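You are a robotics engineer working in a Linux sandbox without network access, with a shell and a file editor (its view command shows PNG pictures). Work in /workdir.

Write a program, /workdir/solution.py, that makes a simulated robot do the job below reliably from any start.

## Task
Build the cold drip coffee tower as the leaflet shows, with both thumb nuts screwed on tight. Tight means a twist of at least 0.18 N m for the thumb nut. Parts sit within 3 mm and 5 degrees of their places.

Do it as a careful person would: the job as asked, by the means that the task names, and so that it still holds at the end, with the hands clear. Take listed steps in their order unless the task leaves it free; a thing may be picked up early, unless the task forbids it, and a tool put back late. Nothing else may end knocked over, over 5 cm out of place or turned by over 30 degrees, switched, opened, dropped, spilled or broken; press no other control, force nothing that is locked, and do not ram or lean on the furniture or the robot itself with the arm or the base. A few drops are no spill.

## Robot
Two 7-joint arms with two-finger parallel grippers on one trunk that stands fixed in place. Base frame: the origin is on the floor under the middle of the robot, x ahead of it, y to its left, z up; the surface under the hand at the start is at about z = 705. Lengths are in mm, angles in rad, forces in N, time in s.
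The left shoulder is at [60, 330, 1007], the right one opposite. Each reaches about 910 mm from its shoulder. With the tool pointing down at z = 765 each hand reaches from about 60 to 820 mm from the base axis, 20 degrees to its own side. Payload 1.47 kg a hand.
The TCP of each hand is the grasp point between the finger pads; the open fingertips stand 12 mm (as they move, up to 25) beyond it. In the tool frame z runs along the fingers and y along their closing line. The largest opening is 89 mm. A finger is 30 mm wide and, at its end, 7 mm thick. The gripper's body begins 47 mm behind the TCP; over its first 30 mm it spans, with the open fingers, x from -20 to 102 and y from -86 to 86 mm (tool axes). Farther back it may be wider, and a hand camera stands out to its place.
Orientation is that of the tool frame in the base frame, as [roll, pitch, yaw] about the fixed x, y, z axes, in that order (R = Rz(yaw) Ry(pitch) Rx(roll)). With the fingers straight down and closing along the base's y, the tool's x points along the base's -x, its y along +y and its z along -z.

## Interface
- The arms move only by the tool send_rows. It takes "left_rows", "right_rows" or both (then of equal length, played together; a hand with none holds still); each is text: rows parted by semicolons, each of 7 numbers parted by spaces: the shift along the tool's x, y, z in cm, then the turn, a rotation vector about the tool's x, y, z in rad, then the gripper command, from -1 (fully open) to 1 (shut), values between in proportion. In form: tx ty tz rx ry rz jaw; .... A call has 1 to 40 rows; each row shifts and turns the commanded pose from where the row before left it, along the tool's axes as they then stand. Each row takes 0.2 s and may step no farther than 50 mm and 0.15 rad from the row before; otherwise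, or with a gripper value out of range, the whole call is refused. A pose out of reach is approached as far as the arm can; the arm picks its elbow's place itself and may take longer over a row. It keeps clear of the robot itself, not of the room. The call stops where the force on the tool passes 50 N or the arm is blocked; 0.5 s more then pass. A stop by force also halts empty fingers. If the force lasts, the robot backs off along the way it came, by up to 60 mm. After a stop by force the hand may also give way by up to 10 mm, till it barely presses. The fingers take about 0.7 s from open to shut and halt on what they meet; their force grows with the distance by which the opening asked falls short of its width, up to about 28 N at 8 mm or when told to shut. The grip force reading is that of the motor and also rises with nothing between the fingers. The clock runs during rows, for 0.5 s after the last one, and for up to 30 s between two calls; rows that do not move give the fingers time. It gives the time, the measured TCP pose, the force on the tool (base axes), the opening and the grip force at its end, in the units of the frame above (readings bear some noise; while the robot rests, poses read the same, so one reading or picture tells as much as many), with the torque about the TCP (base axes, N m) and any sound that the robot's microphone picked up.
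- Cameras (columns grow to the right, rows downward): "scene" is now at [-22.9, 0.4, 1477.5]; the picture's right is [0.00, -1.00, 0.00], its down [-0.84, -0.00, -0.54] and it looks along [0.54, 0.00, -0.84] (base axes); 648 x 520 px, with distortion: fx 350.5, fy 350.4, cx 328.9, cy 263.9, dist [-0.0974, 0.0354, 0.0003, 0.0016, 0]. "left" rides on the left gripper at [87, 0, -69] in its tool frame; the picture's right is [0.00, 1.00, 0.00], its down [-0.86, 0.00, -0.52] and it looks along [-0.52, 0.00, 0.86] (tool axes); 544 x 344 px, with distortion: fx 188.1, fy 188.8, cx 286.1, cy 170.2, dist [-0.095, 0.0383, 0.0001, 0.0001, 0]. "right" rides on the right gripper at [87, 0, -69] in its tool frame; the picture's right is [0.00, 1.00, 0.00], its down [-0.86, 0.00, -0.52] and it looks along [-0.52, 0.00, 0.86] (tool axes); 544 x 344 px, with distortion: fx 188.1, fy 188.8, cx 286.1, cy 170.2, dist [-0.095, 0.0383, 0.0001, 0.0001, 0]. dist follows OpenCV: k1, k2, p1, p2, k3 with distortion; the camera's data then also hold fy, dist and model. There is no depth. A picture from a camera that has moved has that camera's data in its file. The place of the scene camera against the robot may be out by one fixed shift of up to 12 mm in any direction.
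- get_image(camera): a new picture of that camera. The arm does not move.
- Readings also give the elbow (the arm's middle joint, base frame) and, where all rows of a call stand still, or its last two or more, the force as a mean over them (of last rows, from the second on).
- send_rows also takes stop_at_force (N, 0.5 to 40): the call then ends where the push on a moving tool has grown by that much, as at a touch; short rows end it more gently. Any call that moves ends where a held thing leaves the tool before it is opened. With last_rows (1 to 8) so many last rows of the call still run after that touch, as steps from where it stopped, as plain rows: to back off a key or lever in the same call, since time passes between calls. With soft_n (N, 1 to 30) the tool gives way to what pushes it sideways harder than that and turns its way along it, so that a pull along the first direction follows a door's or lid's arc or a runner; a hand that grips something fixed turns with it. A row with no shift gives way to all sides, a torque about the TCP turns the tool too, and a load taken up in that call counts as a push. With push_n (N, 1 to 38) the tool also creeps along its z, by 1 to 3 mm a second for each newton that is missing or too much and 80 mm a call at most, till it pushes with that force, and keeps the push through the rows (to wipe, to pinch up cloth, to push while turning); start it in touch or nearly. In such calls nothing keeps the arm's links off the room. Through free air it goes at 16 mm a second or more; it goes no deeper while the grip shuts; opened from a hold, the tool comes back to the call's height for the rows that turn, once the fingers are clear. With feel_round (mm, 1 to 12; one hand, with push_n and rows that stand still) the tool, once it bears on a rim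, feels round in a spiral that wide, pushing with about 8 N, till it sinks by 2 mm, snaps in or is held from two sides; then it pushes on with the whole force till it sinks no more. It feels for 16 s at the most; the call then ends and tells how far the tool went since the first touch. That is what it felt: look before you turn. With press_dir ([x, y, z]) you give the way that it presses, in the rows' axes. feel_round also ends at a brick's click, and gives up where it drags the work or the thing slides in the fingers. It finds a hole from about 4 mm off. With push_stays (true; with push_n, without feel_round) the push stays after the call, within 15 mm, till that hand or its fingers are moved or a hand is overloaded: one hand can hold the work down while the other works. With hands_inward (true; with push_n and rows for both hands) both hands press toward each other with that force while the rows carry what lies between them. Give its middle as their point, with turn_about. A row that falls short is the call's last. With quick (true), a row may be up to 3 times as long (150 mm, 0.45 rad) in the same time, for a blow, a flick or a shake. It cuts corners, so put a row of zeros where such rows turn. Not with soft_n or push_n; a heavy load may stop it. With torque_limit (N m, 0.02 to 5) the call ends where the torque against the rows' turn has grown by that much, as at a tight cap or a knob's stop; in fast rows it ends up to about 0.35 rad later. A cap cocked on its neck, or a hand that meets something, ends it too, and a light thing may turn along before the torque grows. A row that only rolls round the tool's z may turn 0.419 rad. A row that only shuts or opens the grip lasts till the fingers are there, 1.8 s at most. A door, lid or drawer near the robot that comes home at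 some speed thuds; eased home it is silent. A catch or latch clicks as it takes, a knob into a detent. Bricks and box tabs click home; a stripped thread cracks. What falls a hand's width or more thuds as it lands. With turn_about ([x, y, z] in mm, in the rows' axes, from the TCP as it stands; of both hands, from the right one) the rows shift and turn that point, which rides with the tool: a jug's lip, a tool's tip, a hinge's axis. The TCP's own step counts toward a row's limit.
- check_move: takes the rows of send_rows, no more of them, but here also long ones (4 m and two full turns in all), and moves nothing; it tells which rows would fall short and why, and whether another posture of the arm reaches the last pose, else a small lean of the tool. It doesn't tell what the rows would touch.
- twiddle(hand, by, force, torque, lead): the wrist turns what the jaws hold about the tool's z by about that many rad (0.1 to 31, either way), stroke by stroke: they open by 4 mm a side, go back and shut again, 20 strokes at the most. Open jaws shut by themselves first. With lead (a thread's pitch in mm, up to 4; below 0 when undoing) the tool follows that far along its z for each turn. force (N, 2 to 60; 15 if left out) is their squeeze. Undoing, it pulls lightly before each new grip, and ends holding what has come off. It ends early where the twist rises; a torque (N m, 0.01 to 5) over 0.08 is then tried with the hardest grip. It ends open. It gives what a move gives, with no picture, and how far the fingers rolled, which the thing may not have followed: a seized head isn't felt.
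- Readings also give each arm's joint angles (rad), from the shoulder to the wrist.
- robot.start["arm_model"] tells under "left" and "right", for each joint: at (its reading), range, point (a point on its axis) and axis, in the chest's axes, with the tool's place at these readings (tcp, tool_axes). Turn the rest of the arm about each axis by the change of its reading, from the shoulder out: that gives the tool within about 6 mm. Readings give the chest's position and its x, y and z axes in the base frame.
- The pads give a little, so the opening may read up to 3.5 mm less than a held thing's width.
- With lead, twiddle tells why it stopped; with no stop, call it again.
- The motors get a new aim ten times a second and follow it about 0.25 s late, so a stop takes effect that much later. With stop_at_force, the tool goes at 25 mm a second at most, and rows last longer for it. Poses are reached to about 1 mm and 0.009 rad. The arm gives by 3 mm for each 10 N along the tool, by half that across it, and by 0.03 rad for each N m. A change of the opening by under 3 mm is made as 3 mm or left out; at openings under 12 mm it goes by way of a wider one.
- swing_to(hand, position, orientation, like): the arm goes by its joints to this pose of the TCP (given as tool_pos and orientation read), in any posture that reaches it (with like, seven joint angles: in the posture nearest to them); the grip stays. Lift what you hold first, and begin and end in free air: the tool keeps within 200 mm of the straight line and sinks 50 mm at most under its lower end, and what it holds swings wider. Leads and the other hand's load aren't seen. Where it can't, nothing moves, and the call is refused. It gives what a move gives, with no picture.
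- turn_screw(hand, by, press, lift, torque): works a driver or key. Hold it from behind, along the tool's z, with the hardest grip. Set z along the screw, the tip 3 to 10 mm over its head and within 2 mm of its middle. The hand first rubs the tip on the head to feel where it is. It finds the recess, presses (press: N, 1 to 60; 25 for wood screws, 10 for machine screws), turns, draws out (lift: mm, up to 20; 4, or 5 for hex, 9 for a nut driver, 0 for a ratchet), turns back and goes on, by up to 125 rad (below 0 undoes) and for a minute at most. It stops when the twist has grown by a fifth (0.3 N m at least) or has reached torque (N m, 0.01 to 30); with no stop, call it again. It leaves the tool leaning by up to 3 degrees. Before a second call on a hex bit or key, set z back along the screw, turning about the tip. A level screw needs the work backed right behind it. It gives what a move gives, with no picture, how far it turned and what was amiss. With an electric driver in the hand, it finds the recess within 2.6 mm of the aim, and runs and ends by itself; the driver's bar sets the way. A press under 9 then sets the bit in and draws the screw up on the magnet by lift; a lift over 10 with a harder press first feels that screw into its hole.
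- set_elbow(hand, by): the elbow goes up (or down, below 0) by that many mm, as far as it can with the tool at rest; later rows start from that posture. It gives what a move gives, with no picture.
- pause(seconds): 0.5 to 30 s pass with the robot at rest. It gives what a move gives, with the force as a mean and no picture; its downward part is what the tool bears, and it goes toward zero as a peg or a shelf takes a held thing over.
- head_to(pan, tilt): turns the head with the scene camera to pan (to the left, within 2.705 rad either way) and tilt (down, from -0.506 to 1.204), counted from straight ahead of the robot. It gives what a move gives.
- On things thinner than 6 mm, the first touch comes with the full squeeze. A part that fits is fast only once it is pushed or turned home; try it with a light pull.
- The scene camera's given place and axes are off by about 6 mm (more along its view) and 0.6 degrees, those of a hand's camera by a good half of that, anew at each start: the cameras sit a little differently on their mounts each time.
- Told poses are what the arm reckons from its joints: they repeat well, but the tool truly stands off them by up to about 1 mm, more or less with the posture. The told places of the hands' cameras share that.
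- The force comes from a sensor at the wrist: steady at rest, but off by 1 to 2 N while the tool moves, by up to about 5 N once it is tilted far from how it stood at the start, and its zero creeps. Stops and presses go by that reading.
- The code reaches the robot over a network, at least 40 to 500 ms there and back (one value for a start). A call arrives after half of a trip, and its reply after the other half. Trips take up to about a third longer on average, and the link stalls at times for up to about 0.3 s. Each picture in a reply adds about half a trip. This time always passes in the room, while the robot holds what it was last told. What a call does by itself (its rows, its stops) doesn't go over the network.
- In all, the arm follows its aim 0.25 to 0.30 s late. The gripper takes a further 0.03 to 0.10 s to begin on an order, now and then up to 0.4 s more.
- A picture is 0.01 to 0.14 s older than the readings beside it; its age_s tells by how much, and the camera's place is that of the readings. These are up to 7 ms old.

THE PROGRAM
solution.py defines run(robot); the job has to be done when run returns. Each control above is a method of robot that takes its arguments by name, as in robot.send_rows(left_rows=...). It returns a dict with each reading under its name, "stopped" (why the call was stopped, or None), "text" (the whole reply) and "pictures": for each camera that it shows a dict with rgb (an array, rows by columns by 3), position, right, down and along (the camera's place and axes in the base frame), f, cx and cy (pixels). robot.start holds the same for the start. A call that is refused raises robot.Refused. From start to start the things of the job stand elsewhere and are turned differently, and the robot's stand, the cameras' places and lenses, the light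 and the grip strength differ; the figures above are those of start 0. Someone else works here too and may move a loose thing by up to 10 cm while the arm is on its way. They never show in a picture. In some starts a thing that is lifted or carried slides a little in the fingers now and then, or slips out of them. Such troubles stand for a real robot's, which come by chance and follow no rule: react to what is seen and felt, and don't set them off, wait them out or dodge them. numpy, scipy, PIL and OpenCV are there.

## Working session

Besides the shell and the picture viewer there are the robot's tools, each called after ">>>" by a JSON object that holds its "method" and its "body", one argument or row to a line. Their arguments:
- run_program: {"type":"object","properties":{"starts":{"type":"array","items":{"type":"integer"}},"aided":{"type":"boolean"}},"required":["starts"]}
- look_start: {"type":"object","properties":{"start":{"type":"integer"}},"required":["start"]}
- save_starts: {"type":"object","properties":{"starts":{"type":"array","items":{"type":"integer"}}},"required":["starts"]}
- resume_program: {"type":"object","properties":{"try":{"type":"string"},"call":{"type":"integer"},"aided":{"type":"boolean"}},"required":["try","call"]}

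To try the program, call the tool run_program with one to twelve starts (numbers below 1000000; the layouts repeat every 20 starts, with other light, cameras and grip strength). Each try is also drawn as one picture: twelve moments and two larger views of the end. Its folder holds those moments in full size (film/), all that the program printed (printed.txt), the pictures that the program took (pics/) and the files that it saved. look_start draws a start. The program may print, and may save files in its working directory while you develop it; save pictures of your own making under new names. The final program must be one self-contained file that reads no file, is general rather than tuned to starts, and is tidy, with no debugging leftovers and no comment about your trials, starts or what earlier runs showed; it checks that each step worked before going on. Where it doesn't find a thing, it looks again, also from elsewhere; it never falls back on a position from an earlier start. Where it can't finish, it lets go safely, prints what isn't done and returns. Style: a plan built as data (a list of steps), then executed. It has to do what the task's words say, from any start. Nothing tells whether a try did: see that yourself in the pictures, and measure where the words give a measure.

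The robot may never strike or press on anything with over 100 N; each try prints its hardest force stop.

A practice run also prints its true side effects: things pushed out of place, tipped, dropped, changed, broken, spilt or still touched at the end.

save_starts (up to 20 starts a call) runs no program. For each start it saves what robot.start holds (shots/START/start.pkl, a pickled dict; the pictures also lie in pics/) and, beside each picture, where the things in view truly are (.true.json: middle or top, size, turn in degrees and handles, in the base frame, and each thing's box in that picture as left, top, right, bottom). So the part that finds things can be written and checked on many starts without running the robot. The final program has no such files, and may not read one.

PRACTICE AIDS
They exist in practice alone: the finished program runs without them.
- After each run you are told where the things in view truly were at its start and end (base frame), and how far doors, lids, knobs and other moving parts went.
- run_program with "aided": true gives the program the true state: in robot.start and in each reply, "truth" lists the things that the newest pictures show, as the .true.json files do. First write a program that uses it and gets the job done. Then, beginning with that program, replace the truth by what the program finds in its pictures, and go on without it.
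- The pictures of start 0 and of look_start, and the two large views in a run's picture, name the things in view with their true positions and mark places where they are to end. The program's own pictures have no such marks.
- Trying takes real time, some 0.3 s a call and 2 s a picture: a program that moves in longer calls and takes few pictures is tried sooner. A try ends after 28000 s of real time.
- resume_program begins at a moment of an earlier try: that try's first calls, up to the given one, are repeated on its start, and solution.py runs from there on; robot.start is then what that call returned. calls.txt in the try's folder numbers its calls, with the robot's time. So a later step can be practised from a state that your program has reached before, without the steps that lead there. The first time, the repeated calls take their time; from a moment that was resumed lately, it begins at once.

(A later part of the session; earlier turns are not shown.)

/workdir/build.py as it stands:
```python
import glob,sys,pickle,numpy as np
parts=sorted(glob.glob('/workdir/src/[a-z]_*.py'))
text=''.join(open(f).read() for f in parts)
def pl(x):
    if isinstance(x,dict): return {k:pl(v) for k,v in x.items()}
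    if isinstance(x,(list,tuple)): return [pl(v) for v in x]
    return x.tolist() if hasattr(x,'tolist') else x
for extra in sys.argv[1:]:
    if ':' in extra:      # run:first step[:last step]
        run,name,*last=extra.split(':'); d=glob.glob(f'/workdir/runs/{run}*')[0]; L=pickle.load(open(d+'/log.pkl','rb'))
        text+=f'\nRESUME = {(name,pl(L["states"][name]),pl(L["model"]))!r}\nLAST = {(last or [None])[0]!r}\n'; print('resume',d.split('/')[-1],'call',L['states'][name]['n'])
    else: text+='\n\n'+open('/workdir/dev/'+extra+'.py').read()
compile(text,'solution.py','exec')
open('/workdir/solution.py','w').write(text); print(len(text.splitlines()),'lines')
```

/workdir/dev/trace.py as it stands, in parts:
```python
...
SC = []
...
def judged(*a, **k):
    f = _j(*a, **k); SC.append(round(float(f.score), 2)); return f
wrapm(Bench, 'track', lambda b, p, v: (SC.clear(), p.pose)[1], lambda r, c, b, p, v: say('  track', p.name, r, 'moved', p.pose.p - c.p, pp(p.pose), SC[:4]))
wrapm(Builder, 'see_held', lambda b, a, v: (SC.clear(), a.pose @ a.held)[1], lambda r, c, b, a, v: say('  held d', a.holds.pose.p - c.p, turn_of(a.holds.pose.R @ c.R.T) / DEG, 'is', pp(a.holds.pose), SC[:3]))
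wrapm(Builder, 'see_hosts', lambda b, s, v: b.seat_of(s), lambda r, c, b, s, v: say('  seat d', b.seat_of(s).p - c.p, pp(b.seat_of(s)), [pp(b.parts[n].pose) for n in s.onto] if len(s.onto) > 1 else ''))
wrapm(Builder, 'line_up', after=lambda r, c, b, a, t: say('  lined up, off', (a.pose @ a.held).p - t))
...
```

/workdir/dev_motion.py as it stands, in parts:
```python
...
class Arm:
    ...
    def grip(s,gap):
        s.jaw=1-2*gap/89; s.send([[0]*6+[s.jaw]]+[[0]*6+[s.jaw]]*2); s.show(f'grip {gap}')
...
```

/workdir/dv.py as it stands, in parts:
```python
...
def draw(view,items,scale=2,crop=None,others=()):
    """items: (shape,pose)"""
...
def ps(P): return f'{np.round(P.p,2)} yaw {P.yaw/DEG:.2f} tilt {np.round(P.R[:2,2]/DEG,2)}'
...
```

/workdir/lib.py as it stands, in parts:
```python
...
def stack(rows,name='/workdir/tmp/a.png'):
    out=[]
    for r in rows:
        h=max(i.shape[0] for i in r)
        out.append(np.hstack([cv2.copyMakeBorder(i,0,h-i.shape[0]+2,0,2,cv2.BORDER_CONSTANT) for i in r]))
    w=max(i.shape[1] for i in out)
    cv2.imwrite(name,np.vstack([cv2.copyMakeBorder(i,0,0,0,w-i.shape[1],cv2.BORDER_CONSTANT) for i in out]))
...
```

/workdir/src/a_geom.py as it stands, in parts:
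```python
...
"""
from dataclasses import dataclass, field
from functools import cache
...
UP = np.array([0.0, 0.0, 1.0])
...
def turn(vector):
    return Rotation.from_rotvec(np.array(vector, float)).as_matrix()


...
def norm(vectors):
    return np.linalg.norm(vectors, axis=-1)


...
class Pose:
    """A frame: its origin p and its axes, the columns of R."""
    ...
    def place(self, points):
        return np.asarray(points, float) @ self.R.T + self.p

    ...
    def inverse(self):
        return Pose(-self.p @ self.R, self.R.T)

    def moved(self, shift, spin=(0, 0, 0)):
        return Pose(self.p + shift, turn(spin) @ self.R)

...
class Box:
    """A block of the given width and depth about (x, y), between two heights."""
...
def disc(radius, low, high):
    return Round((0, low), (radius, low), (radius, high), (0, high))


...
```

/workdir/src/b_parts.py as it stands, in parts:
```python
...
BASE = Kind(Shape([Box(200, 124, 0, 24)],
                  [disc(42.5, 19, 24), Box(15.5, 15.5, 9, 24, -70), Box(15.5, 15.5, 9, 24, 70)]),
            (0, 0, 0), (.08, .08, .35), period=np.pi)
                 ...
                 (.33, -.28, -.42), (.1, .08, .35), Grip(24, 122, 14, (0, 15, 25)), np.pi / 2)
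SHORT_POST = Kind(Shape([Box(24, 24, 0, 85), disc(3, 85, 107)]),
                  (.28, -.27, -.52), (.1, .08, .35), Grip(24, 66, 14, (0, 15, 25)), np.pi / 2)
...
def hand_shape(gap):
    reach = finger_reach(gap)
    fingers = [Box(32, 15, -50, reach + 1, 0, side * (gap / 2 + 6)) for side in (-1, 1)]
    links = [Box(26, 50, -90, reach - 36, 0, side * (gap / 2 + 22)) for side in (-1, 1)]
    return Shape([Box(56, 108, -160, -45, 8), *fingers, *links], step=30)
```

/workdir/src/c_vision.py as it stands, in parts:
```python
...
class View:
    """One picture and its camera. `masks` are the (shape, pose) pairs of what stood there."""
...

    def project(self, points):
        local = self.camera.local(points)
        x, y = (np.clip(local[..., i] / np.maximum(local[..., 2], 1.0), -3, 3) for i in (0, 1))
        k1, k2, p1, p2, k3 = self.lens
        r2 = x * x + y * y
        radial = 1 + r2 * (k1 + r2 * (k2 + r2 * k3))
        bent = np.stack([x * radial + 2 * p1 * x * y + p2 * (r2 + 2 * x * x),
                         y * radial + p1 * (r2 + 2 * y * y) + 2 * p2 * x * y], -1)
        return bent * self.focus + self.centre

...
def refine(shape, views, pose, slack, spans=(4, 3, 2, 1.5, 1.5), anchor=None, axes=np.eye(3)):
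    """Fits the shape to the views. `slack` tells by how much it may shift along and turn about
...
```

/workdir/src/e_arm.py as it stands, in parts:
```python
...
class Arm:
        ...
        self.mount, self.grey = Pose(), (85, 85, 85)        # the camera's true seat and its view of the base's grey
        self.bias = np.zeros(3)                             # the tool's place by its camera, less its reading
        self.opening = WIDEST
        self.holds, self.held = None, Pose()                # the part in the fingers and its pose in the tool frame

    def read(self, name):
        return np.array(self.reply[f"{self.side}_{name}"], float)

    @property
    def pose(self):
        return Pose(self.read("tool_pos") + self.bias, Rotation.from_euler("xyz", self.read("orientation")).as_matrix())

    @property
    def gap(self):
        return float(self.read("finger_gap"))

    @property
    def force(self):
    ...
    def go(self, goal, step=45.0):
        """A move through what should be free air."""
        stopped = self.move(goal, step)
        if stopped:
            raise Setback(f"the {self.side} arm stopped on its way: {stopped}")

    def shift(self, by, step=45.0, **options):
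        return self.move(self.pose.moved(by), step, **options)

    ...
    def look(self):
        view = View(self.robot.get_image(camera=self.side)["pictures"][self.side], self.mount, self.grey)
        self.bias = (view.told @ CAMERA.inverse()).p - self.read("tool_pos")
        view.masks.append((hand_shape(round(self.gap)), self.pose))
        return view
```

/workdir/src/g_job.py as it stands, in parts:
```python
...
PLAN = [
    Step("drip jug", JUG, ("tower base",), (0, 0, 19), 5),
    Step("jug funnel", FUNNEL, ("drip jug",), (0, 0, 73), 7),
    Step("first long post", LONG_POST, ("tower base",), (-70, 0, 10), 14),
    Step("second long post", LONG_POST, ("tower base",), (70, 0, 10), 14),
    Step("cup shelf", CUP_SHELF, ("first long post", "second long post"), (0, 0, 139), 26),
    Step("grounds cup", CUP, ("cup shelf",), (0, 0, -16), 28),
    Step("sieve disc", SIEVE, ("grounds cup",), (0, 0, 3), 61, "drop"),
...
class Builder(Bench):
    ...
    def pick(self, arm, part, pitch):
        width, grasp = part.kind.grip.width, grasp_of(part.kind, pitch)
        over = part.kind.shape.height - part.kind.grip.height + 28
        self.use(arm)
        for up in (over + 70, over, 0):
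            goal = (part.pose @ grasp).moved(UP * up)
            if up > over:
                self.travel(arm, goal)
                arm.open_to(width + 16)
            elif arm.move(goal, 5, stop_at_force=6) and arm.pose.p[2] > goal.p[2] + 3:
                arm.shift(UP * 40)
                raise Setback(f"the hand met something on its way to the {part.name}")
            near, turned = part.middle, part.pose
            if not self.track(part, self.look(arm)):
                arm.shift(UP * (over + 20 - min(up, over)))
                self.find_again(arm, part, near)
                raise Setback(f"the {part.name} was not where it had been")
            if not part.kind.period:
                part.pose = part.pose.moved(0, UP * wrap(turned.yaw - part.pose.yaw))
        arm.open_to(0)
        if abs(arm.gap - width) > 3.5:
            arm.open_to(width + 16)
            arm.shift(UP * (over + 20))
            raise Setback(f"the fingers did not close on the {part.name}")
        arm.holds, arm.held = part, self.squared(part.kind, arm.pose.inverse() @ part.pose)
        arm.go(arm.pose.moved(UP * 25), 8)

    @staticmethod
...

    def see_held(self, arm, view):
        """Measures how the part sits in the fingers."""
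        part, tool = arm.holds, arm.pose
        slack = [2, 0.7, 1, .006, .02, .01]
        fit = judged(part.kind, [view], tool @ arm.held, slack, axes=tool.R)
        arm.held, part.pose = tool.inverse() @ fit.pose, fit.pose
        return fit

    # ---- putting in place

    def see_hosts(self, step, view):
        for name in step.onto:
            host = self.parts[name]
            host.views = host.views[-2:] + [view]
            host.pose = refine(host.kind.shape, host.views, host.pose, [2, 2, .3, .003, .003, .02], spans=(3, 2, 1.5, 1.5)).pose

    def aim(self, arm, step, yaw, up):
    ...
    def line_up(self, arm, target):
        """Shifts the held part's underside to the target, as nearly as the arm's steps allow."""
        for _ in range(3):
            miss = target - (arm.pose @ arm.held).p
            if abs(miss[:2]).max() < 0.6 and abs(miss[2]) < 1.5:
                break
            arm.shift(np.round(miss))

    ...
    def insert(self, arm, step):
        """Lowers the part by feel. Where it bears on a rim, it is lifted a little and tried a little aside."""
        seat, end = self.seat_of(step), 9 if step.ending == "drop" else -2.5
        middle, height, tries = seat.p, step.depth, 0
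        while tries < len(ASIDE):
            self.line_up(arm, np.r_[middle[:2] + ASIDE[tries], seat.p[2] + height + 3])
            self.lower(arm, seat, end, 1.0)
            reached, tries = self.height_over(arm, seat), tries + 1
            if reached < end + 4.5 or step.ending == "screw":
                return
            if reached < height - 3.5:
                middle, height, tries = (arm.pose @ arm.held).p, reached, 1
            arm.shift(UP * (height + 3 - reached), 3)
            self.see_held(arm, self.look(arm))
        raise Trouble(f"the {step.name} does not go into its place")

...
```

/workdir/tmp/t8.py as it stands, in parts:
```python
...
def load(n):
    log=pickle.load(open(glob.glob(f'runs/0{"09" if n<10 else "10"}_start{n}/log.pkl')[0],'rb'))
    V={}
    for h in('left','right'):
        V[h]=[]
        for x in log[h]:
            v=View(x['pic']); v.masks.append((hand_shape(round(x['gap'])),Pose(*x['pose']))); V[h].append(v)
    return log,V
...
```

```bash
cd /workdir && cut -c1-170 runs/014_start1/trace.txt | sed -n '216,290p'; grep lowered runs/014_start1/trace.txt | tail -22 | awk '{printf $3" "}'; tail -3 runs/014_start1/calls.txt
```

```text
   317 send r [459.2 -42.1 942.1] F[-0.1  0.   1.4] T[-30. -30.  10.] gap 24.0 j6 1.1 el 1293 {'stop_at_force': 3} stopped in row 20 (right hand): the force on the tool c
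  lowered to 0.9 for -2.5 STOP
   318 send r [459.2 -42.1 942. ] F[0.  0.1 0.9] T[-10. -20.  10.] gap 34.0 j6 1.1 el 1293   
   319 send r [458.6 -42.4 986.9] F[0.  0.2 0.6] T[-20. -30.   0.] gap 34.0 j6 1.2 el 1296   
   320 send r [458.6 -42.3 986.7] F[0.  0.1 0.6] T[  0. -20.   0.] gap 88.5 j6 1.2 el 1296   
   321 look
  placed [457.3 -41.7 865.5] y86.1 t[-0.1  0. ] off [-0.2  1.2 -0.1] [0.26]
== second short post at call 321
  choose ('right', 0, -8, 89)
   322 send r [ 458.8  -42.5 1020.9] F[-0.1  0.2  0.7] T[-30. -30.  10.] gap 88.5 j6 1.3 el 1297   
   323 send r [ 506.4 -391.6 1020.2] F[-0.3  0.2  0.6] T[-30. -60.   0.] gap 88.5 j6 1.2 el 1303   
   324 send r [ 508.7 -392.7  924.9] F[-0.1  0.1  0.9] T[-10. -40.   0.] gap 88.5 j6 1.0 el 1301   
   325 send r [ 508.8 -392.6  925.2] F[-0.1  0.1  0.8] T[-10. -30.   0.] gap 39.5 j6 1.0 el 1301   
   326 look
  track second short post True moved [ 0.4 -0.8 -0.8] [ 508.2 -393.3  708.2] y-6.5 t[-0.3  0.3] [0.48, 0.07, 0.48]
   327 send r [ 508.9 -392.6  854.7] F[0.  0.1 0.9] T[-10. -20.  10.] gap 39.5 j6 0.8 el 1293 {'stop_at_force': 6}  
   328 look
  track second short post True moved [-0.6  0.7 -0.7] [ 507.5 -392.6  707.5] y-6.8 t[ 0.1 -0.1] [0.52, 0.02, 0.15]
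   329 send r [ 507.7 -392.8  783.9] F[0.  0.2 0.8] T[-30. -10.  10.] gap 39.5 j6 0.6 el 1277 {'stop_at_force': 6}  
   330 look
  track second short post True moved [ 0.1 -0.1  0.9] [ 507.6 -392.6  708.4] y-7.1 t[ 0.3 -0. ] [0.39, 0.03, 0.03]
   331 send r [ 507.9 -392.8  784.2] F[-0.1  0.4  1.1] T[-10. -30.  10.] gap 24.0 j6 0.6 el 1276   
   332 send r [ 508.7 -392.9  809.4] F[-0.2  0.2  0.3] T[-20. -40.  10.] gap 24.0 j6 0.7 el 1283   
   333 send r [ 507.8 -393.6 1065.4] F[0.2 0.  0.6] T[-10. -10.  10.] gap 24.0 j6 1.4 el 1303   
   334 send r [ 461.6   95.9 1067.1] F[0.  0.  0.5] T[-10. -10.   0.] gap 24.0 j6 1.5 el 1255   
   335 send r [ 461.9   95.7 1000. ] F[0.  0.2 0.4] T[-20. -20.   0.] gap 24.0 j6 1.3 el 1257   
   336 look
  held d [0.3 1.  0.2] [-0.1  0.3  0.1] is [461.4  96.4 924.7] y88.6 t[0.2 0.3] [0.2]
  seat d [ 0.1 -0.2  0. ] [461.   96.1 865. ] y88.7 t[0. 0.] 
   337 send r [ 460.9   95.  1000.4] F[-0.1  0.2  0.4] T[-30. -40.  10.] gap 24.0 j6 1.3 el 1258   
   338 send r [461.5  95.4 974. ] F[0.  0.2 0.5] T[-20. -10.  10.] gap 24.0 j6 1.2 el 1256   
   339 look
  held d [0.2 3.3 0.4] [ 0.5  0.2 -0. ] is [461.2  99.3 898.9] y89.0 t[ 0.4 -0.2] [0.37]
  seat d [-0.4  0.1  0. ] [460.7  96.1 865. ] y87.9 t[0. 0.] 
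   340 send r [460.5  92.2 973.8] F[0.  0.3 0.6] T[-40. -20.  10.] gap 24.0 j6 1.2 el 1259   
   341 send r [459.9  92.1 961.9] F[-0.1  0.2  0.6] T[-20. -30.   0.] gap 24.0 j6 1.2 el 1258   
   342 look
  held d [0.2 0.9 0.2] [ 0.4 -0.2 -0.2] is [460.9  97.  887.3] y87.5 t[-0.4 -0.6] [0.27]
  seat d [-0.2  1.4 -0.1] [460.5  97.5 864.9] y87.2 t[0. 0.] 
   343 send r [460.2  92.5 959. ] F[-0.5 -0.2  3.6] T[-50.  10.  10.] gap 24.0 j6 1.2 el 1257   
   344 send r [459.8  92.9 959. ] F[-0.1 -0.4  5.2] T[-50.  20.  10.] gap 24.0 j6 1.2 el 1258   
   345 send r [459.8  92.7 959. ] F[-0.3 -0.5  7.4] T[-30.  40.  10.] gap 24.0 j6 1.2 el 1258   
  lined up, off [0.6 0.6 2.5]
   346 send r [459.8  93.2 959.1] F[0.  0.3 0.9] T[-10. -50.   0.] gap 24.0 j6 1.2 el 1258 {'stop_at_force': 3} stopped in row 4 (right hand): the force on the tool chang
  lowered to 19.6 for -2.5 STOP
   347 send r [459.2  92.6 959. ] F[0.2 0.5 3.5] T[ 20. -40.   0.] gap 24.0 j6 1.2 el 1258   
   348 look
  held d [ 0.4  1.4 -0.7] [ 1.3 -0.2 -0.3] is [460.3  99.1 883.4] y87.3 t[-0.5 -2. ] [0.29]
   349 send r [458.8  91.8 959.1] F[0.4 1.  4.4] T[ 80.   0. -10.] gap 24.0 j6 1.2 el 1259   
   350 send r [458.1  91.3 958.9] F[0.3 1.5 8.4] T[100. -20.   0.] gap 24.0 j6 1.2 el 1260   
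   351 send r [457.8  90.2 959. ] F[0.4 1.4 8.6] T[120. -10.   0.] gap 24.0 j6 1.2 el 1260   
  lined up, off [-0.3 -0.3  1.5]
   352 send r [457.1  89.9 959.1] F[0.2 0.2 1.5] T[  0. -30.   0.] gap 24.0 j6 1.2 el 1260 {'stop_at_force': 3} stopped in row 4 (right hand): the force on the tool chang
  lowered to 18.6 for -2.5 STOP
   353 send r [457.1  89.3 959. ] F[0.1 0.8 3.9] T[ 60. -60.  10.] gap 24.0 j6 1.2 el 1260   
   354 look
  held d [-0.2 -1.3 -0.8] [-0.2  0.   0. ] is [458.3  94.5 882.5] y87.3 t[-0.6 -2. ] [0.37]
   355 send r [458.8  90.6 959.1] F[-0.9 -0.5  5.4] T[-40.  20.  20.] gap 24.0 j6 1.2 el 1259   
   356 send r [460.4  92.3 959.5] F[-0.8 -0.7  7.2] T[-10.  60.  10.] gap 24.0 j6 1.2 el 1258   
   357 send r [460.   90.8 959.2] F[-0.8 -0.6  7.6] T[-40.  60.  10.] gap 24.0 j6 1.2 el 1259   
  lined up, off [ 0.7 -0.6  0.8]
   358 send r [459.7  91.1 959. ] F[0.  0.  1.1] T[-50. -10.   0.] gap 24.0 j6 1.2 el 1259 {'stop_at_force': 3} stopped in row 4 (right hand): the force on the tool chang
  lowered to 17.6 for -2.5 STOP
   359 send r [459.4  90.1 959. ] F[-0.1  0.2  1.1] T[-40.  10.   0.] gap 24.0 j6 1.2 el 1259   
   360 look
  held d [-0.1  0.2  0.3] [-0.5  0.1  0. ] is [460.4  94.9 882.8] y87.4 t[-0.7 -1.1] [0.3]
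   361 send r [459.1  94.9 959.4] F[-0.2 -0.6  4.7] T[ 0.  0. 10.] gap 24.0 j6 1.2 el 1257   
   362 send r [459.3  94.4 959.4] F[-0.4 -0.6  5.6] T[-10.  20.  20.] gap 24.0 j6 1.2 el 1257   
   363 send r [459.1  93.  959.3] F[-0.3 -0.5  6.4] T[-40. -10.  10.] gap 24.0 j6 1.2 el 1258   
  lined up, off [-0.1 -0.5  1.2]
   364 send r [459.3  92.8 959.1] F[0.  0.3 0.6] T[-20. -10.   0.] gap 24.0 j6 1.2 el 1258 {'stop_at_force': 3} stopped in row 5 (right hand): the force on the tool chang
  lowered to 18.0 for -2.5 STOP
   365 send r [458.9  92.8 959.1] F[-0.2 -0.2  2.7] T[-30.  20.  10.] gap 24.0 j6 1.2 el 1258   
   366 look
  held d [0.3 1.3 0.2] [ 0.9 -0.2 -0.3] is [459.9  99.6 882.9] y87.1 t[-0.6 -2.3] [0.32]
0.9 19.6 18.6 17.6 18.0 17.8 18.2 18.4 19.0 18.8 18.7 18.3 18.3 19.1 17.9 18.3 18.5 18.8 18.4 18.3 17.9 18.0 459 814.2 s send_rows
460 815.6 s send_rows
461 816.0 s get_image
```

```bash
cd /workdir && cat >> dv.py <<'E'
def runlog(run): return pickle.load(open(glob.glob(f'/workdir/runs/{run}*')[0]+'/log.pkl','rb'))
NAMES={s.name:s.kind for s in PLAN}; NAMES['tower base']=BASE
def logview(L,n):
    d=next(v for v in L['views'] if v['n']==n); v=View(d['pic'],Pose(*d['mount']),d['grey']); v.tool=Pose(*d['tool']); v.d=d
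    v.parts={k:Pose(*p) for k,p in d['parts'].items()}
    v.masks=[(hand_shape(round(d['gap'])),v.tool)]+[(NAMES[k].shape,p) for k,p in v.parts.items()]
    return v
E
cat > tmp/u2.py <<'E'
import sys; sys.path.insert(0,'/workdir')
from dv import *
L=runlog('014'); ims=[]
for n in (303,309,315,330,336,339,342):
    v=logview(L,n); name='first short post' if n<320 else 'second short post'
    T=[t for t in v.d['truth'] if t['name']=='short post']
    t=min(T,key=lambda t:norm(np.array(t['centre'])-v.tool.p))
    print(n,v.tool.p,t['centre'],t['size'],np.array(t['centre'])-v.tool.p,ps(v.parts[name]))
    if n in (309,315,336,342): ims.append(draw(v,[(SHORT_POST.shape,v.parts[name])],5,12))
stack([ims])
E
python3 tmp/u2.py
```

```text
303 [ 515.87 -322.82  786.03] [516.0, -323.0, 762.0] [24.0, 24.0, 107.0] [  0.13  -0.18 -24.03] [ 516.6  -323.04  708.76] yaw 82.72 tilt [-0.34  0.26]
309 [ 458.22  -42.13 1001.22] [458.0, -42.0, 978.0] [24.0, 24.0, 107.0] [ -0.22   0.13 -23.22] [458.26 -42.21 924.64] yaw 88.29 tilt [-0.04 -0.16]
315 [457.76 -43.48 963.82] [458.0, -44.0, 941.0] [24.0, 24.0, 107.0] [  0.24  -0.52 -22.82] [457.17 -43.16 887.68] yaw 87.50 tilt [-0.13 -0.09]
330 [ 507.45 -393.12  784.12] [507.0, -392.0, 762.0] [24.0, 24.0, 107.0] [ -0.45   1.12 -22.12] [ 507.52 -392.58  707.48] yaw -6.83 tilt [ 0.08 -0.1 ]
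336 [ 461.     95.3  1000.57] [461.0, 95.0, 975.0] [24.0, 24.0, 107.0] [ -0.    -0.3  -25.57] [461.13  95.43 924.56] yaw 88.41 tilt [-0.09  0.18]
339 [460.54  94.9  974.35] [461.0, 95.0, 948.0] [24.0, 24.0, 107.0] [  0.46   0.1  -26.35] [460.92  96.02 898.52] yaw 89.07 tilt [0.16 0.29]
342 [459.27  91.78 962.52] [460.0, 92.0, 937.0] [24.0, 24.0, 107.0] [  0.73   0.22 -25.52] [460.67  96.17 887.12] yaw 87.71 tilt [-0.17 -0.22]
```

View /workdir/tmp/a.png

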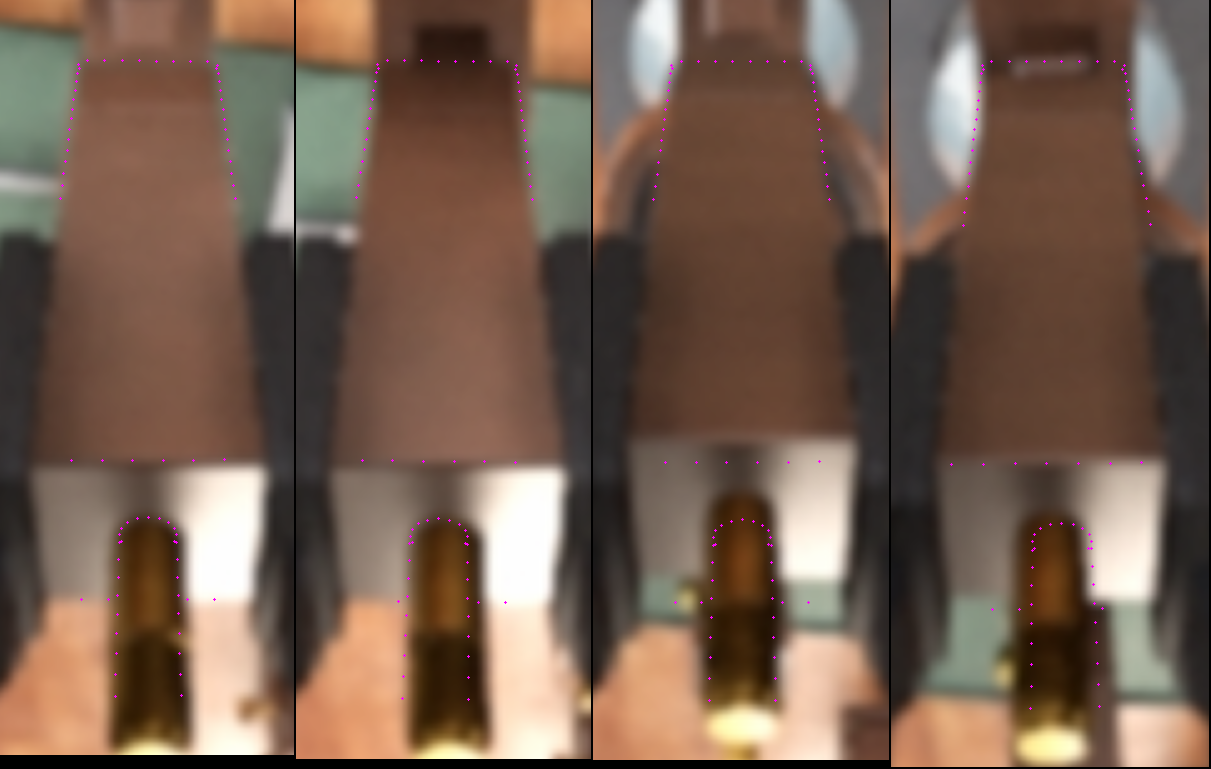

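```bash
cd /workdir && cat > ed.py <<'E'
def sub(path, old, new, count=1):
    path='/workdir/'+path
    t=open(path).read(); assert old in t, (path, old); open(path,'w').write(t.replace(old,new) if count==0 else t.replace(old,new,count))
def between(path, a, b, new):
    path='/workdir/'+path
    t=open(path).read(); i=t.index(a); j=t.index(b,i) if b else len(t); open(path,'w').write(t[:i]+new+t[j:])
A,B,C,D,E_,F,G=['src/'+n for n in ('a_geom.py','b_parts.py','c_vision.py','d_search.py','e_arm.py','f_bench.py','g_job.py')]
E
python3 - <<'E'
from ed import *
sub(B,'disc(3, 85, 107)','disc(4, 85, 107)')
sub(B,'(0, 0, -16)' if False else 'Box(32, 15, -50, reach + 1, 0, side * (gap / 2 + 6))','Box(32, 12, -50, reach + 1, 0, side * (gap / 2 + 7.5))')
sub(G,'(0, 0, -16), 28)','(0, 0, -18), 30)')
sub(A,'from dataclasses import','from copy import copy\nfrom dataclasses import')
sub(C,'''    def project(self, points):''','''    def within(self, frame):
        """This view with everything counted from the given frame."""
        view, back = copy(self), frame.inverse()
        view.camera, view.masks = back @ self.camera, [(shape, back @ pose) for shape, pose in self.masks]
        return view

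    def project(self, points):''')
between(G,'    def see_held(','    # ---- putting in place','''    def see_held(self, arm, view):
        """Measures how the part sits in the fingers, where it may have slid or swung since the last look."""
        part, view = arm.holds, view.within(arm.pose)
        down, pads = -arm.pose.R[2], arm.held.place((part.kind.grip.along, 0, part.kind.grip.height))
        still, free = [.3, .3, .15, .003, .003, .005], [1, .3, 2, .003, .03, .005]
        fit = judged(part.kind, [view], arm.held, still, spans=(2, 1.5, 1.5))
        slid = [arm.held.about(pads, [0, swing, 0]).moved(down * sink) for sink in (0, 3, 6, 9) for swing in (0, -.07, .07)]
        best = max((judged(part.kind, [view], pose, free) for pose in slid), key=lambda other: other.score)
        if best.score > 1.2 * fit.score + 0.02:
            fit, part.views, arm.gripped = best, [], best.pose
        part.views = part.views[-3:] + [view]
        arm.held = refine(part.kind.shape, part.views, fit.pose, still, spans=(2, 1.5, 1.5), anchor=arm.gripped).pose
        part.pose = arm.pose @ arm.held

''')
sub(A,'''    @property
    def yaw(self):''','''    def about(self, point, spin):
        return Pose(point + turn(spin) @ (self.p - point), turn(spin) @ self.R)

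    @property
    def yaw(self):''')
sub(G,'''        arm.go(arm.pose.moved(UP * 25), 8)
''','''        arm.gripped, part.views = arm.held, []
        arm.go(arm.pose.moved(UP * 25), 8)
''')
sub(G,'''            arm.shift(np.round(miss))''','''            if arm.shift(np.round(miss), 2, stop_at_force=3):
                break''')
sub(G,'''            if reached < height - 3.5:
                middle, height, tries = (arm.pose @ arm.held).p, reached, 1
            arm.shift(UP * (height + 3 - reached), 3)''','''            if reached < height - 3.5:
                middle, height, tries = (arm.pose @ arm.held).p, reached, 1
            height = max(height, reached)
            arm.shift(UP * (height + 3 - reached), 3)''')
sub('dev/trace.py',"SC[:3]))\nwrapm(Builder, 'see_hosts'","SC[0], max(SC[1:]), 'SLID' if len(a.holds.views) == 1 and max(SC[1:]) > 1.2 * SC[0] + .02 else '', 'true', truth_off(b, a.holds)))\nwrapm(Builder, 'see_hosts'")
sub('dev/trace.py',"SC = []\n","""SC = []
def truth_off(b, part):
    mid = part.pose.place([0, 0, part.kind.shape.height / 2]); word = part.name.split()[-1]
    T = [np.array(t['centre']) - mid for t in b.robot.truth or [] if t['name'].split()[-1] == word]
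    return min(T, key=norm) if T else None
""")
E
python3 build.py trace "014:second short post"
```

```text
resume 014_start1 call 321
1203 lines
```

>>> {"method": "resume_program", "body": {
  "try": "014_start1",
  "call": 321,
  "aided": true
}}

```text
start 1: the program ran to its end; ended at 1336 s after 200 calls; force stops 0; side effects: none; picture: runs/015_start1/film.png
truly, at the start (base frame, mm): tower base middle [460.0, 27.0, 717.0], turned -91.0 degrees; long post middle [534.0, -184.0, 792.0], turned -97.0 degrees; short post middle [516.0, -323.0, 762.0], turned -97.0 degrees; long post middle [525.0, -253.0, 792.0], turned -97.0 degrees; short post middle [507.0, -392.0, 762.0], turned -97.0 degrees; drip jug middle [540.0, 193.0, 749.0], turned -90.0 degrees; jug funnel middle [357.0, 200.0, 719.0], turned -90.0 degrees; cup shelf middle [364.0, -228.0, 723.0], turned -97.0 degrees; grounds cup middle [544.0, 295.0, 741.0], turned -90.0 degrees; sieve disc middle [447.0, 345.0, 734.0], turned -90.0 degrees; cup lid middle [357.0, 295.0, 719.0], turned -90.0 degrees; flask shelf middle [446.0, -238.0, 723.0], turned -97.0 degrees; water flask middle [540.0, 397.0, 761.0], turned -90.0 degrees; valve needle middle [449.0, 246.0, 775.0], turned -90.0 degrees; flask lid middle [357.0, 390.0, 719.0], turned -90.0 degrees; thumb nut middle [344.0, -366.0, 718.0], turned -97.0 degrees
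truly, at the end (base frame, mm): tower base middle [460.0, 27.0, 717.0], turned -91.0 degrees; long post middle [461.0, 97.0, 797.0], turned -3.0 degrees; short post middle [458.0, -43.0, 919.0], turned -96.0 degrees; long post middle [458.0, -43.0, 797.0], turned -93.0 degrees; short post middle [461.0, 97.0, 919.0], turned -7.0 degrees; drip jug middle [461.0, 27.0, 763.0], turned -105.0 degrees; jug funnel middle [461.0, 27.0, 806.0], turned -118.0 degrees; cup shelf middle [460.0, 27.0, 860.0], turned -91.0 degrees; grounds cup middle [460.0, 27.0, 868.0], turned 127.0 degrees; cup lid middle [459.0, 27.0, 903.0], turned -78.0 degrees; flask shelf middle [460.0, 26.0, 957.0], turned -91.0 degrees; water flask middle [459.0, 26.0, 993.0], turned -92.0 degrees; valve needle middle [458.0, 26.0, 1011.0], turned -126.0 degrees; flask lid middle [458.0, 26.0, 1048.0], turned -95.0 degrees; thumb nut middle [461.0, 97.0, 972.0], turned -63.0 degrees; thumb nut middle [458.0, -43.0, 972.0], turned 151.0 degrees
second short post: call 323, 1 line-ups, ['0.1'] off [ 0.6 -0.3 -0.1] [0.44]
flask shelf: call 350, 1 line-ups, ['0.1'] off [0.6 0.4 0.3] [0.55]
first thumb nut: call 378, 1 line-ups, ['8.4'] off [-3.3 -2.   0. ] [0.27]
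second thumb nut: call 407, 1 line-ups, ['7.4'] off [-0.4 -0.6  0.1] [0.48]
water flask: call 436, 1 line-ups, ['0.8'] off [-1.1  0.2  0.9] [0.57]
valve needle: call 463, 1 line-ups, ['-3.0'] off [-4.3 -0.6  0. ] [0.31]
flask lid: call 490, 1 line-ups, ['-1.4'] off [-0.4  0.1 -0.3] [0.56]
```

```bash
cd /workdir && grep -n -v -E "send|look$|swin" runs/015_start1/trace.txt | cut -c1-330 | cut -d: -f2-; grep -A3 -B3 twid runs/015_start1/trace.txt | cut -c1-150 | grep send
```

```text
== second short post at call 323
  choose ('right', 0, -8, 89)
  track second short post True moved [ 0.  -0.2 -0.5] [ 507.8 -392.6  708.5] y-7.6 t[ 0.1 -0. ] [0.5, 0.09, 0.5]
  track second short post True moved [-0.1  0.   0.3] [ 507.7 -392.6  708.8] y-7.4 t[0.2 0. ] [0.6, 0.07, 0.57]
  track second short post True moved [ 0.1  0.1 -0.4] [ 507.8 -392.5  708.5] y-7.5 t[-0.   0.1] [0.47, 0.03, 0.01]
  held d [-0.2 -0.4  0.2] [0.2 0.1 0.1] is [460.3  94.2 924.2] y88.5 t[ 0.2 -0.2] 0.33 0.37  true [ 0.4 -0.   0.3]
  seat d [-0.2  1.4 -0. ] [460.7  97.7 864.9] y88.5 t[0. 0.] 
  held d [-0.  -0.1  0.1] [ 0.2  0.  -0. ] is [460.8  98.2 898.8] y88.4 t[-0.3  0.1] 0.32 0.35  true [0.5 0.7 0.7]
  seat d [ 0.  -0.1 -0. ] [460.8  97.6 864.9] y88.3 t[0. 0.] 
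  held d [-0.  -0.1  0. ] [ 0.  0. -0.] is [460.1  97.2 886.5] y88.5 t[0.3 0.1] 0.33 0.34  true [0.6 0.7 1. ]
  seat d [-0.  -0.1 -0. ] [460.7  97.5 864.8] y88.2 t[0. 0.] 
  lined up, off [ 0.5 -0.3 -0.6]
  lowered to 0.1 for -2.5 STOP
  placed [461.3  97.3 864.8] y89.3 t[0.1 0.1] off [ 0.6 -0.3 -0.1] [0.44]
== flask shelf at call 350
  choose ('right', 0, 83, 88)
  track flask shelf True moved [-0.5 -1.1 -0.1] [ 446.  -239.   715.2] y82.7 t[-0.3  0.6] [0.69, 0.69, 0.24, 0.69]
  track flask shelf True moved [0.2 0.5 1.3] [ 446.2 -238.6  716.5] y82.7 t[-0.4  0.2] [0.64, 0.64, 0.22, 0.53]
  track flask shelf True moved [-0.1 -0.2 -0.2] [ 446.1 -238.8  716.3] y82.8 t[-0.3  0.3] [0.49, 0.49, 0.18, 0.28]
  held d [ 0.  -0.2 -0. ] [ 0.1  0.  -0. ] is [ 458.8   27.  1016.3] y88.1 t[ 0.1 -0. ] 0.5 0.51  true [0.2 1.  0.7]
  seat d [-0.  -0.3 -0.1] [459.3  27.6 950. ] y88.2 t[0. 0.] ['[457.3 -41.7 865.5] y86.1 t[-0.1  0. ]', '[461.1  96.7 864.6] y89.4 t[0.2 0.1]']
  held d [ 0.  -0.1 -0. ] [-0.  0.  0.] is [458.8  27.2 991.7] y88.2 t[ 0. -0.] 0.49 0.5  true [0.2 0.8 0.3]
  seat d [ 0.  0. -0.] [459.3  27.6 950. ] y88.2 t[0. 0.] ['[457.3 -41.7 865.5] y86.1 t[-0.1  0. ]', '[461.1  96.7 864.5] y89.0 t[0.3 0.1]']
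  held d [ 0.  -0.1 -0. ] [-0.  0.  0.] is [459.7  28.5 980.6] y88.2 t[0.1 0. ] 0.45 0.46  true [0.3 0.5 0.4]
  seat d [-0.  -0.1  0. ] [459.3  27.5 950. ] y88.2 t[0. 0.] ['[457.3 -41.7 865.5] y86.1 t[-0.1  0. ]', '[461.1  96.5 864.6] y88.6 t[0.2 0.1]']
  lined up, off [ 0.4  0.2 -1. ]
  lowered to 0.1 for -2.5 STOP
  placed [459.9  27.9 950.3] y88.0 t[-0.1  0.2] off [0.6 0.4 0.3] [0.55]
== first thumb nut at call 378
  choose ('right', 0, -10, 26)
  track first thumb nut True moved [-0.3 -0.7 -1.3] [ 423.8 -376.4  707.7] y-9.2 t[-0.1 -0.4] [0.48, 0.46, 0.48]
  track first thumb nut True moved [-0.6 -0.1 -0.5] [ 423.2 -376.5  707.2] y-3.4 t[-0.2 -0.7] [0.43, 0.43, 0.42]
  track first thumb nut True moved [ 1.2 -0.4  2.2] [ 424.4 -376.9  709.3] y-17.6 t[ 0.5 -0.8] [0.38, 0.36, 0.43]
  held d [-0.1 -0.  -0. ] [ 0. -0. -0.] is [ 395.   -72.5 1016.6] y25.9 t[ 0.1 -0. ] 0.27 0.33  true [ -51.  -293.5 -307.6]
  seat d [1.  1.3 0. ] [458.1 -40.4 962.5] y86.1 t[0. 0.] 
  held d [-2.5 -1.3 -2.4] [-0.5  1.1 -0. ] is [455.5 -42.1 990.4] y26.3 t[0.9 0.5] 0.27 0.35 SLID true [-111.6 -324.  -281.4]
  seat d [0.4 0.1 0. ] [458.4 -40.3 962.5] y85.5 t[0. 0.] 
  held d [-0.  -0.1 -0. ] [ 0. -0. -0.] is [458.8 -40.5 980.4] y26.3 t[-0.1  0. ] 0.37 0.37  true [-114.7 -325.5 -271.4]
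  seat d [-0.  -0.2  0.1] [458.4 -40.5 962.6] y83.0 t[0. 0.] 
  lined up, off [ 0.5 -0.1 -0.4]
  lowered to 8.4 for -2.5 STOP
   400 twid r [ 456.8  -38.5 1000.5] F[-0.2  0.3  1. ] T[-50. -30.   0.] gap 38.8 j6 1.2 el 1298 {'by': 31, 'force': 15, 'torque': 0.25, 'lead': 1.0}  
      TEXT fingers rolled: 18.151 | strokes: 7
   401 twid r [ 454.2  -39.9 1001.7] F[-0.2  0.   0.8] T[  0. -30.   0.] gap 38.8 j6 1.2 el 1299 {'by': 31, 'force': 15, 'torque': 0.25, 'lead': 1.0}  
      TEXT fingers rolled: 15.708 | strokes: 6
   402 twid r [ 454.   -40.7 1005.3] F[-0.4  0.2  1.5] T[-30. -30. -10.] gap 0.0 j6 1.2 el 1299 {'by': 31, 'force': 15, 'torque': 0.25, 'lead': 1.0} the grip shut on nothing 
      TEXT fingers rolled: 6.772 | strokes: 4 | stopped: the grip shut on nothing
   403 twid r [ 454.1  -40.7 1005.2] F[-0.1  0.2  0.8] T[-40. -20. -10.] gap 0.0 j6 1.2 el 1299 {'by': 31, 'force': 15, 'torque': 0.25, 'lead': 1.0} the grip shut on nothing 
      TEXT fingers rolled: 0.0 | strokes: 0 | stopped: the grip shut on nothing
  placed [455.1 -42.5 962.7] y87.4 t[ 0.1 -0. ] off [-3.3 -2.   0. ] [0.27]
== second thumb nut at call 407
  choose ('right', 0, -8, 29)
  track second thumb nut True moved [-1.7 -0.1 -2.3] [ 344.  -366.2  705.6] y-6.7 t[-0.2 -0.2] [0.45, 0.43, 0.05]
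  track second thumb nut True moved [-0.2 -0.4  2. ] [ 343.8 -366.6  707.5] y-9.4 t[-0.  -0.3] [0.45, 0.46, 0.05]
  track second thumb nut True moved [ 0.4 -0.2  0.8] [ 344.2 -366.8  708.3] y-16.8 t[0.4 0.2] [0.33, 0.34, 0.05]
  held d [ 0.1 -0.2 -0. ] [ 0.  0. -0.] is [ 399.8   62.3 1017.7] y28.4 t[0.1 0. ] 0.3 0.32  true [0.2 0.7 0.3]
  seat d [0.  1.  0.1] [461.5  97.8 961.7] y88.3 t[0. 0.] 
  held d [-0.  -0.1 -0. ] [ 0. -0. -0.] is [461.5  98.  991.5] y28.6 t[ 0.4 -0.1] 0.31 0.37  true [0.5 1.  0.5]
  seat d [-0.2 -0.4  0.1] [461.3  97.4 961.7] y87.6 t[0. 0.] 
  held d [-0.1 -0.  -0. ] [ 0.  0. -0.] is [461.6  97.1 979.4] y28.5 t[-0.2 -0.1] 0.32 0.36  true [0.4 0.9 0.6]
  seat d [ 0.4  0.3 -0. ] [461.7  97.7 961.7] y86.9 t[0. 0.] 
  lined up, off [-0.3 -0.   0.2]
  lowered to 7.4 for -2.5 STOP
   430 twid r [459.5  97.2 997.4] F[0.1 0.1 0.9] T[-30.  10. -10.] gap 38.8 j6 1.3 el 1261 {'by': 31, 'force': 15, 'torque': 0.25, 'lead': 1.0}  
      TEXT fingers rolled: 17.977 | strokes: 7
   431 twid r [457.2  99.1 995.5] F[0.1 0.3 0.6] T[-40.  10.   0.] gap 38.8 j6 1.3 el 1261 {'by': 31, 'force': 15, 'torque': 0.25, 'lead': 1.0}  
      TEXT fingers rolled: 15.882 | strokes: 6
   432 twid r [457.7  97.7 994.9] F[0.  0.2 0.6] T[-30.  10. -10.] gap 38.8 j6 1.3 el 1261 {'by': 31, 'force': 15, 'torque': 0.25, 'lead': 1.0} the twist at the wrist rose to the torque asked for 
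      TEXT fingers rolled: 4.206 | strokes: 4 | stopped: the twist at the wrist rose to the torque asked for
  placed [461.3  97.  961.8] y32.1 t[ 0.  -0.1] off [-0.4 -0.6  0.1] [0.48]
== water flask at call 436
  choose ('left', 30, -15, -17)
  track water flask True moved [-1.3  0.3  0.6] [539.  397.4 709.8] y-13.5 t[ 0.7 -0.5] [0.62, 0.62, 0.19]
  track water flask True moved [ 0.6 -0.3  1. ] [539.6 397.1 710.7] y-7.4 t[ 0.  -0.3] [0.57, 0.38, 0.17]
  track water flask True moved [-0.3  0.2  0.4] [539.3 397.3 711.2] y-16.3 t[ 0.4 -0.5] [0.49, 0.49, 0.17]
  held d [ 0.4 -0.5 -1.3] [-0.1 -0.7 -0.1] is [ 392.5   47.2 1006.7] y-17.4 t[-0.7  0.4] 0.38 0.5 SLID true [ 0.1 -0.6 -0.7]
  seat d [-0.1 -0.4 -0.3] [459.8  27.5 941. ] y88.0 t[0. 0.] 
  held d [ 0. -0. -0.] [ 0.  0. -0.] is [460.5  27.5 981.8] y-16.8 t[-0.  -0.1] 0.49 0.49  true [ 0.5 -0.3 -0.8]
  seat d [ 0.  -0.3 -0.3] [459.8  27.3 940.8] y88.0 t[0. 0.] 
  held d [ 0. -0. -0.] [-0.  0.  0.] is [459.6  27.7 970.1] y-16.8 t[-0.  -0.1] 0.51 0.51  true [ 0.4 -0.6 -1.1]
  seat d [-0.6 -0.6  0. ] [459.2  26.7 940.8] y88.8 t[0. 0.] 
  lined up, off [-0.3  0.1 -0.3]
  lowered to 0.8 for -2.5 STOP
  placed [458.1  26.9 941.7] y-18.4 t[-0.1 -0.1] off [-1.1  0.2  0.9] [0.57]
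== valve needle at call 463
  choose ('left', 30, 16, -18)
  track valve needle True moved [-0.7 -0.9  0.5] [447.8 244.7 708.5] y11.3 t[1.7 0.9] [0.46, 0.48, 0.03]
  track valve needle True moved [-0.8 -2.7  0.3] [447.  241.9 708.8] y12.2 t[2.  2.1] [0.46, 0.37, 0.1]
  track valve needle True moved [1.8 0.  0.1] [448.8 242.  708.9] y15.8 t[1.2 2.1] [0.29, 0.25, 0.11]
  held d [-1.2  2.  -8. ] [ 1.   1.2 -0.3] is [ 389.7   50.9 1081.7] y-18.7 t[ 1.2 -1.2] 0.25 0.32  true [-0.1 -0.6  8.3]
  seat d [0.3 0.1 0.4] [458.4  26.9 942. ] y-18.4 t[0. 0.] 
  held d [-6.7  3.6 -6.3] [ 1.4  2.6 -0.3] is [ 451.9   31.2 1059.7] y-18.7 t[ 2.6 -1.4] 0.29 0.43 SLID true [ 4.  -2.6 14.4]
  seat d [0.1 0.1 0.2] [458.4  27.  942.2] y-18.4 t[0. 0.] 
  held d [ 5.1 -2.7  3.1] [-0.7 -2.2  0. ] is [ 463.1   22.9 1057.4] y-18.4 t[-2.1  0.9] 0.26 0.33  true [ 0.3  0.1 11.7]
  seat d [ 0.   0.3 -0. ] [458.5  27.3 942.2] y-18.3 t[0. 0.] 
  lined up, off [-0.4  0.1 -0.3]
  lowered to -3.0 for -2.5 
  placed [454.2  26.7 942.2] y-18.3 t[0.1 0. ] off [-4.3 -0.6  0. ] [0.31]
== flask lid at call 490
  choose ('left', 30, -14, -18)
  track flask lid True moved [-0.5  0.1 -1.5] [356.4 390.3 705.7] y-27.1 t[-0.5  0.3] [0.63, 0.62, 0.11]
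  track flask lid True moved [-0.3 -0.2  1.6] [356.1 390.1 707.3] y-11.5 t[-0.1  0.1] [0.38, 0.38, 0.06]
  track flask lid True moved [-0.4 -0.5 -0.7] [355.7 389.6 706.6] y-11.5 t[1.1 0.6] [0.35, 0.35, 0.05]
  held d [-1.7  0.1 -4.5] [ 1.5  4.5 -0. ] is [ 390.8   48.8 1115.6] y-18.1 t[ 4.5 -1.5] 0.25 0.34 SLID true [1.4 0.5 1.4]
  seat d [-0.2 -0.6 -0.1] [ 458.1   26.2 1039.1] y-18.4 t[0. 0.] 
  held d [ 0.  -0.  -0.1] [ 0. -0. -0.] is [ 458.2   26.5 1096.2] y-18.4 t[ 0.3 -0.2] 0.3 0.34  true [0.8 0.5 0.8]
  seat d [-0.1 -0.1 -0. ] [ 458.    26.1 1039.1] y-18.4 t[0. 0.] 
  held d [ 0.  -0.  -0.1] [ 0. -0. -0.] is [ 458.5   26.5 1083.2] y-18.4 t[-0.3 -0.2] 0.37 0.42  true [ 0.5 -0.5  0.8]
  seat d [ 0.1 -0.1 -0.1] [ 458.1   26.1 1039. ] y-18.4 t[0. 0.] 
  lined up, off [-0.4  0.1  0.4]
  lowered to -1.4 for -2.5 
  placed [ 457.7   26.1 1038.7] y-22.7 t[-0. -0.] off [-0.4  0.1 -0.3] [0.56]
   399 send r [ 459.5  -40.1 1001.6] F[-0.3  0.   1.4] T[-30. -20.   0.] gap 26.0 j6 1.2 el 1298 {'stop_at_force': 3} stopped in row 9 (right hand): t
   404 send r [ 454.   -40.7 1005.2] F[0.  0.3 0.9] T[-50. -10. -10.] gap 36.0 j6 1.2 el 1299   
   405 send r [ 454.1  -40.9 1051. ] F[0.  0.3 0.9] T[-40. -10. -10.] gap 36.0 j6 1.3 el 1300   
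   429 send r [461.5  97.5 999.2] F[0.  0.  1.3] T[-40. -60. -10.] gap 26.0 j6 1.3 el 1254 {'stop_at_force': 3} stopped in row 10 (right hand): the fo
   433 send r [457.7  97.7 994.9] F[0.  0.2 0.7] T[-30.  10. -10.] gap 36.0 j6 1.3 el 1261   
   434 send r [ 457.7   97.9 1039.9] F[0.1 0.2 0.6] T[-30.  20. -10.] gap 36.0 j6 1.4 el 1261   
```

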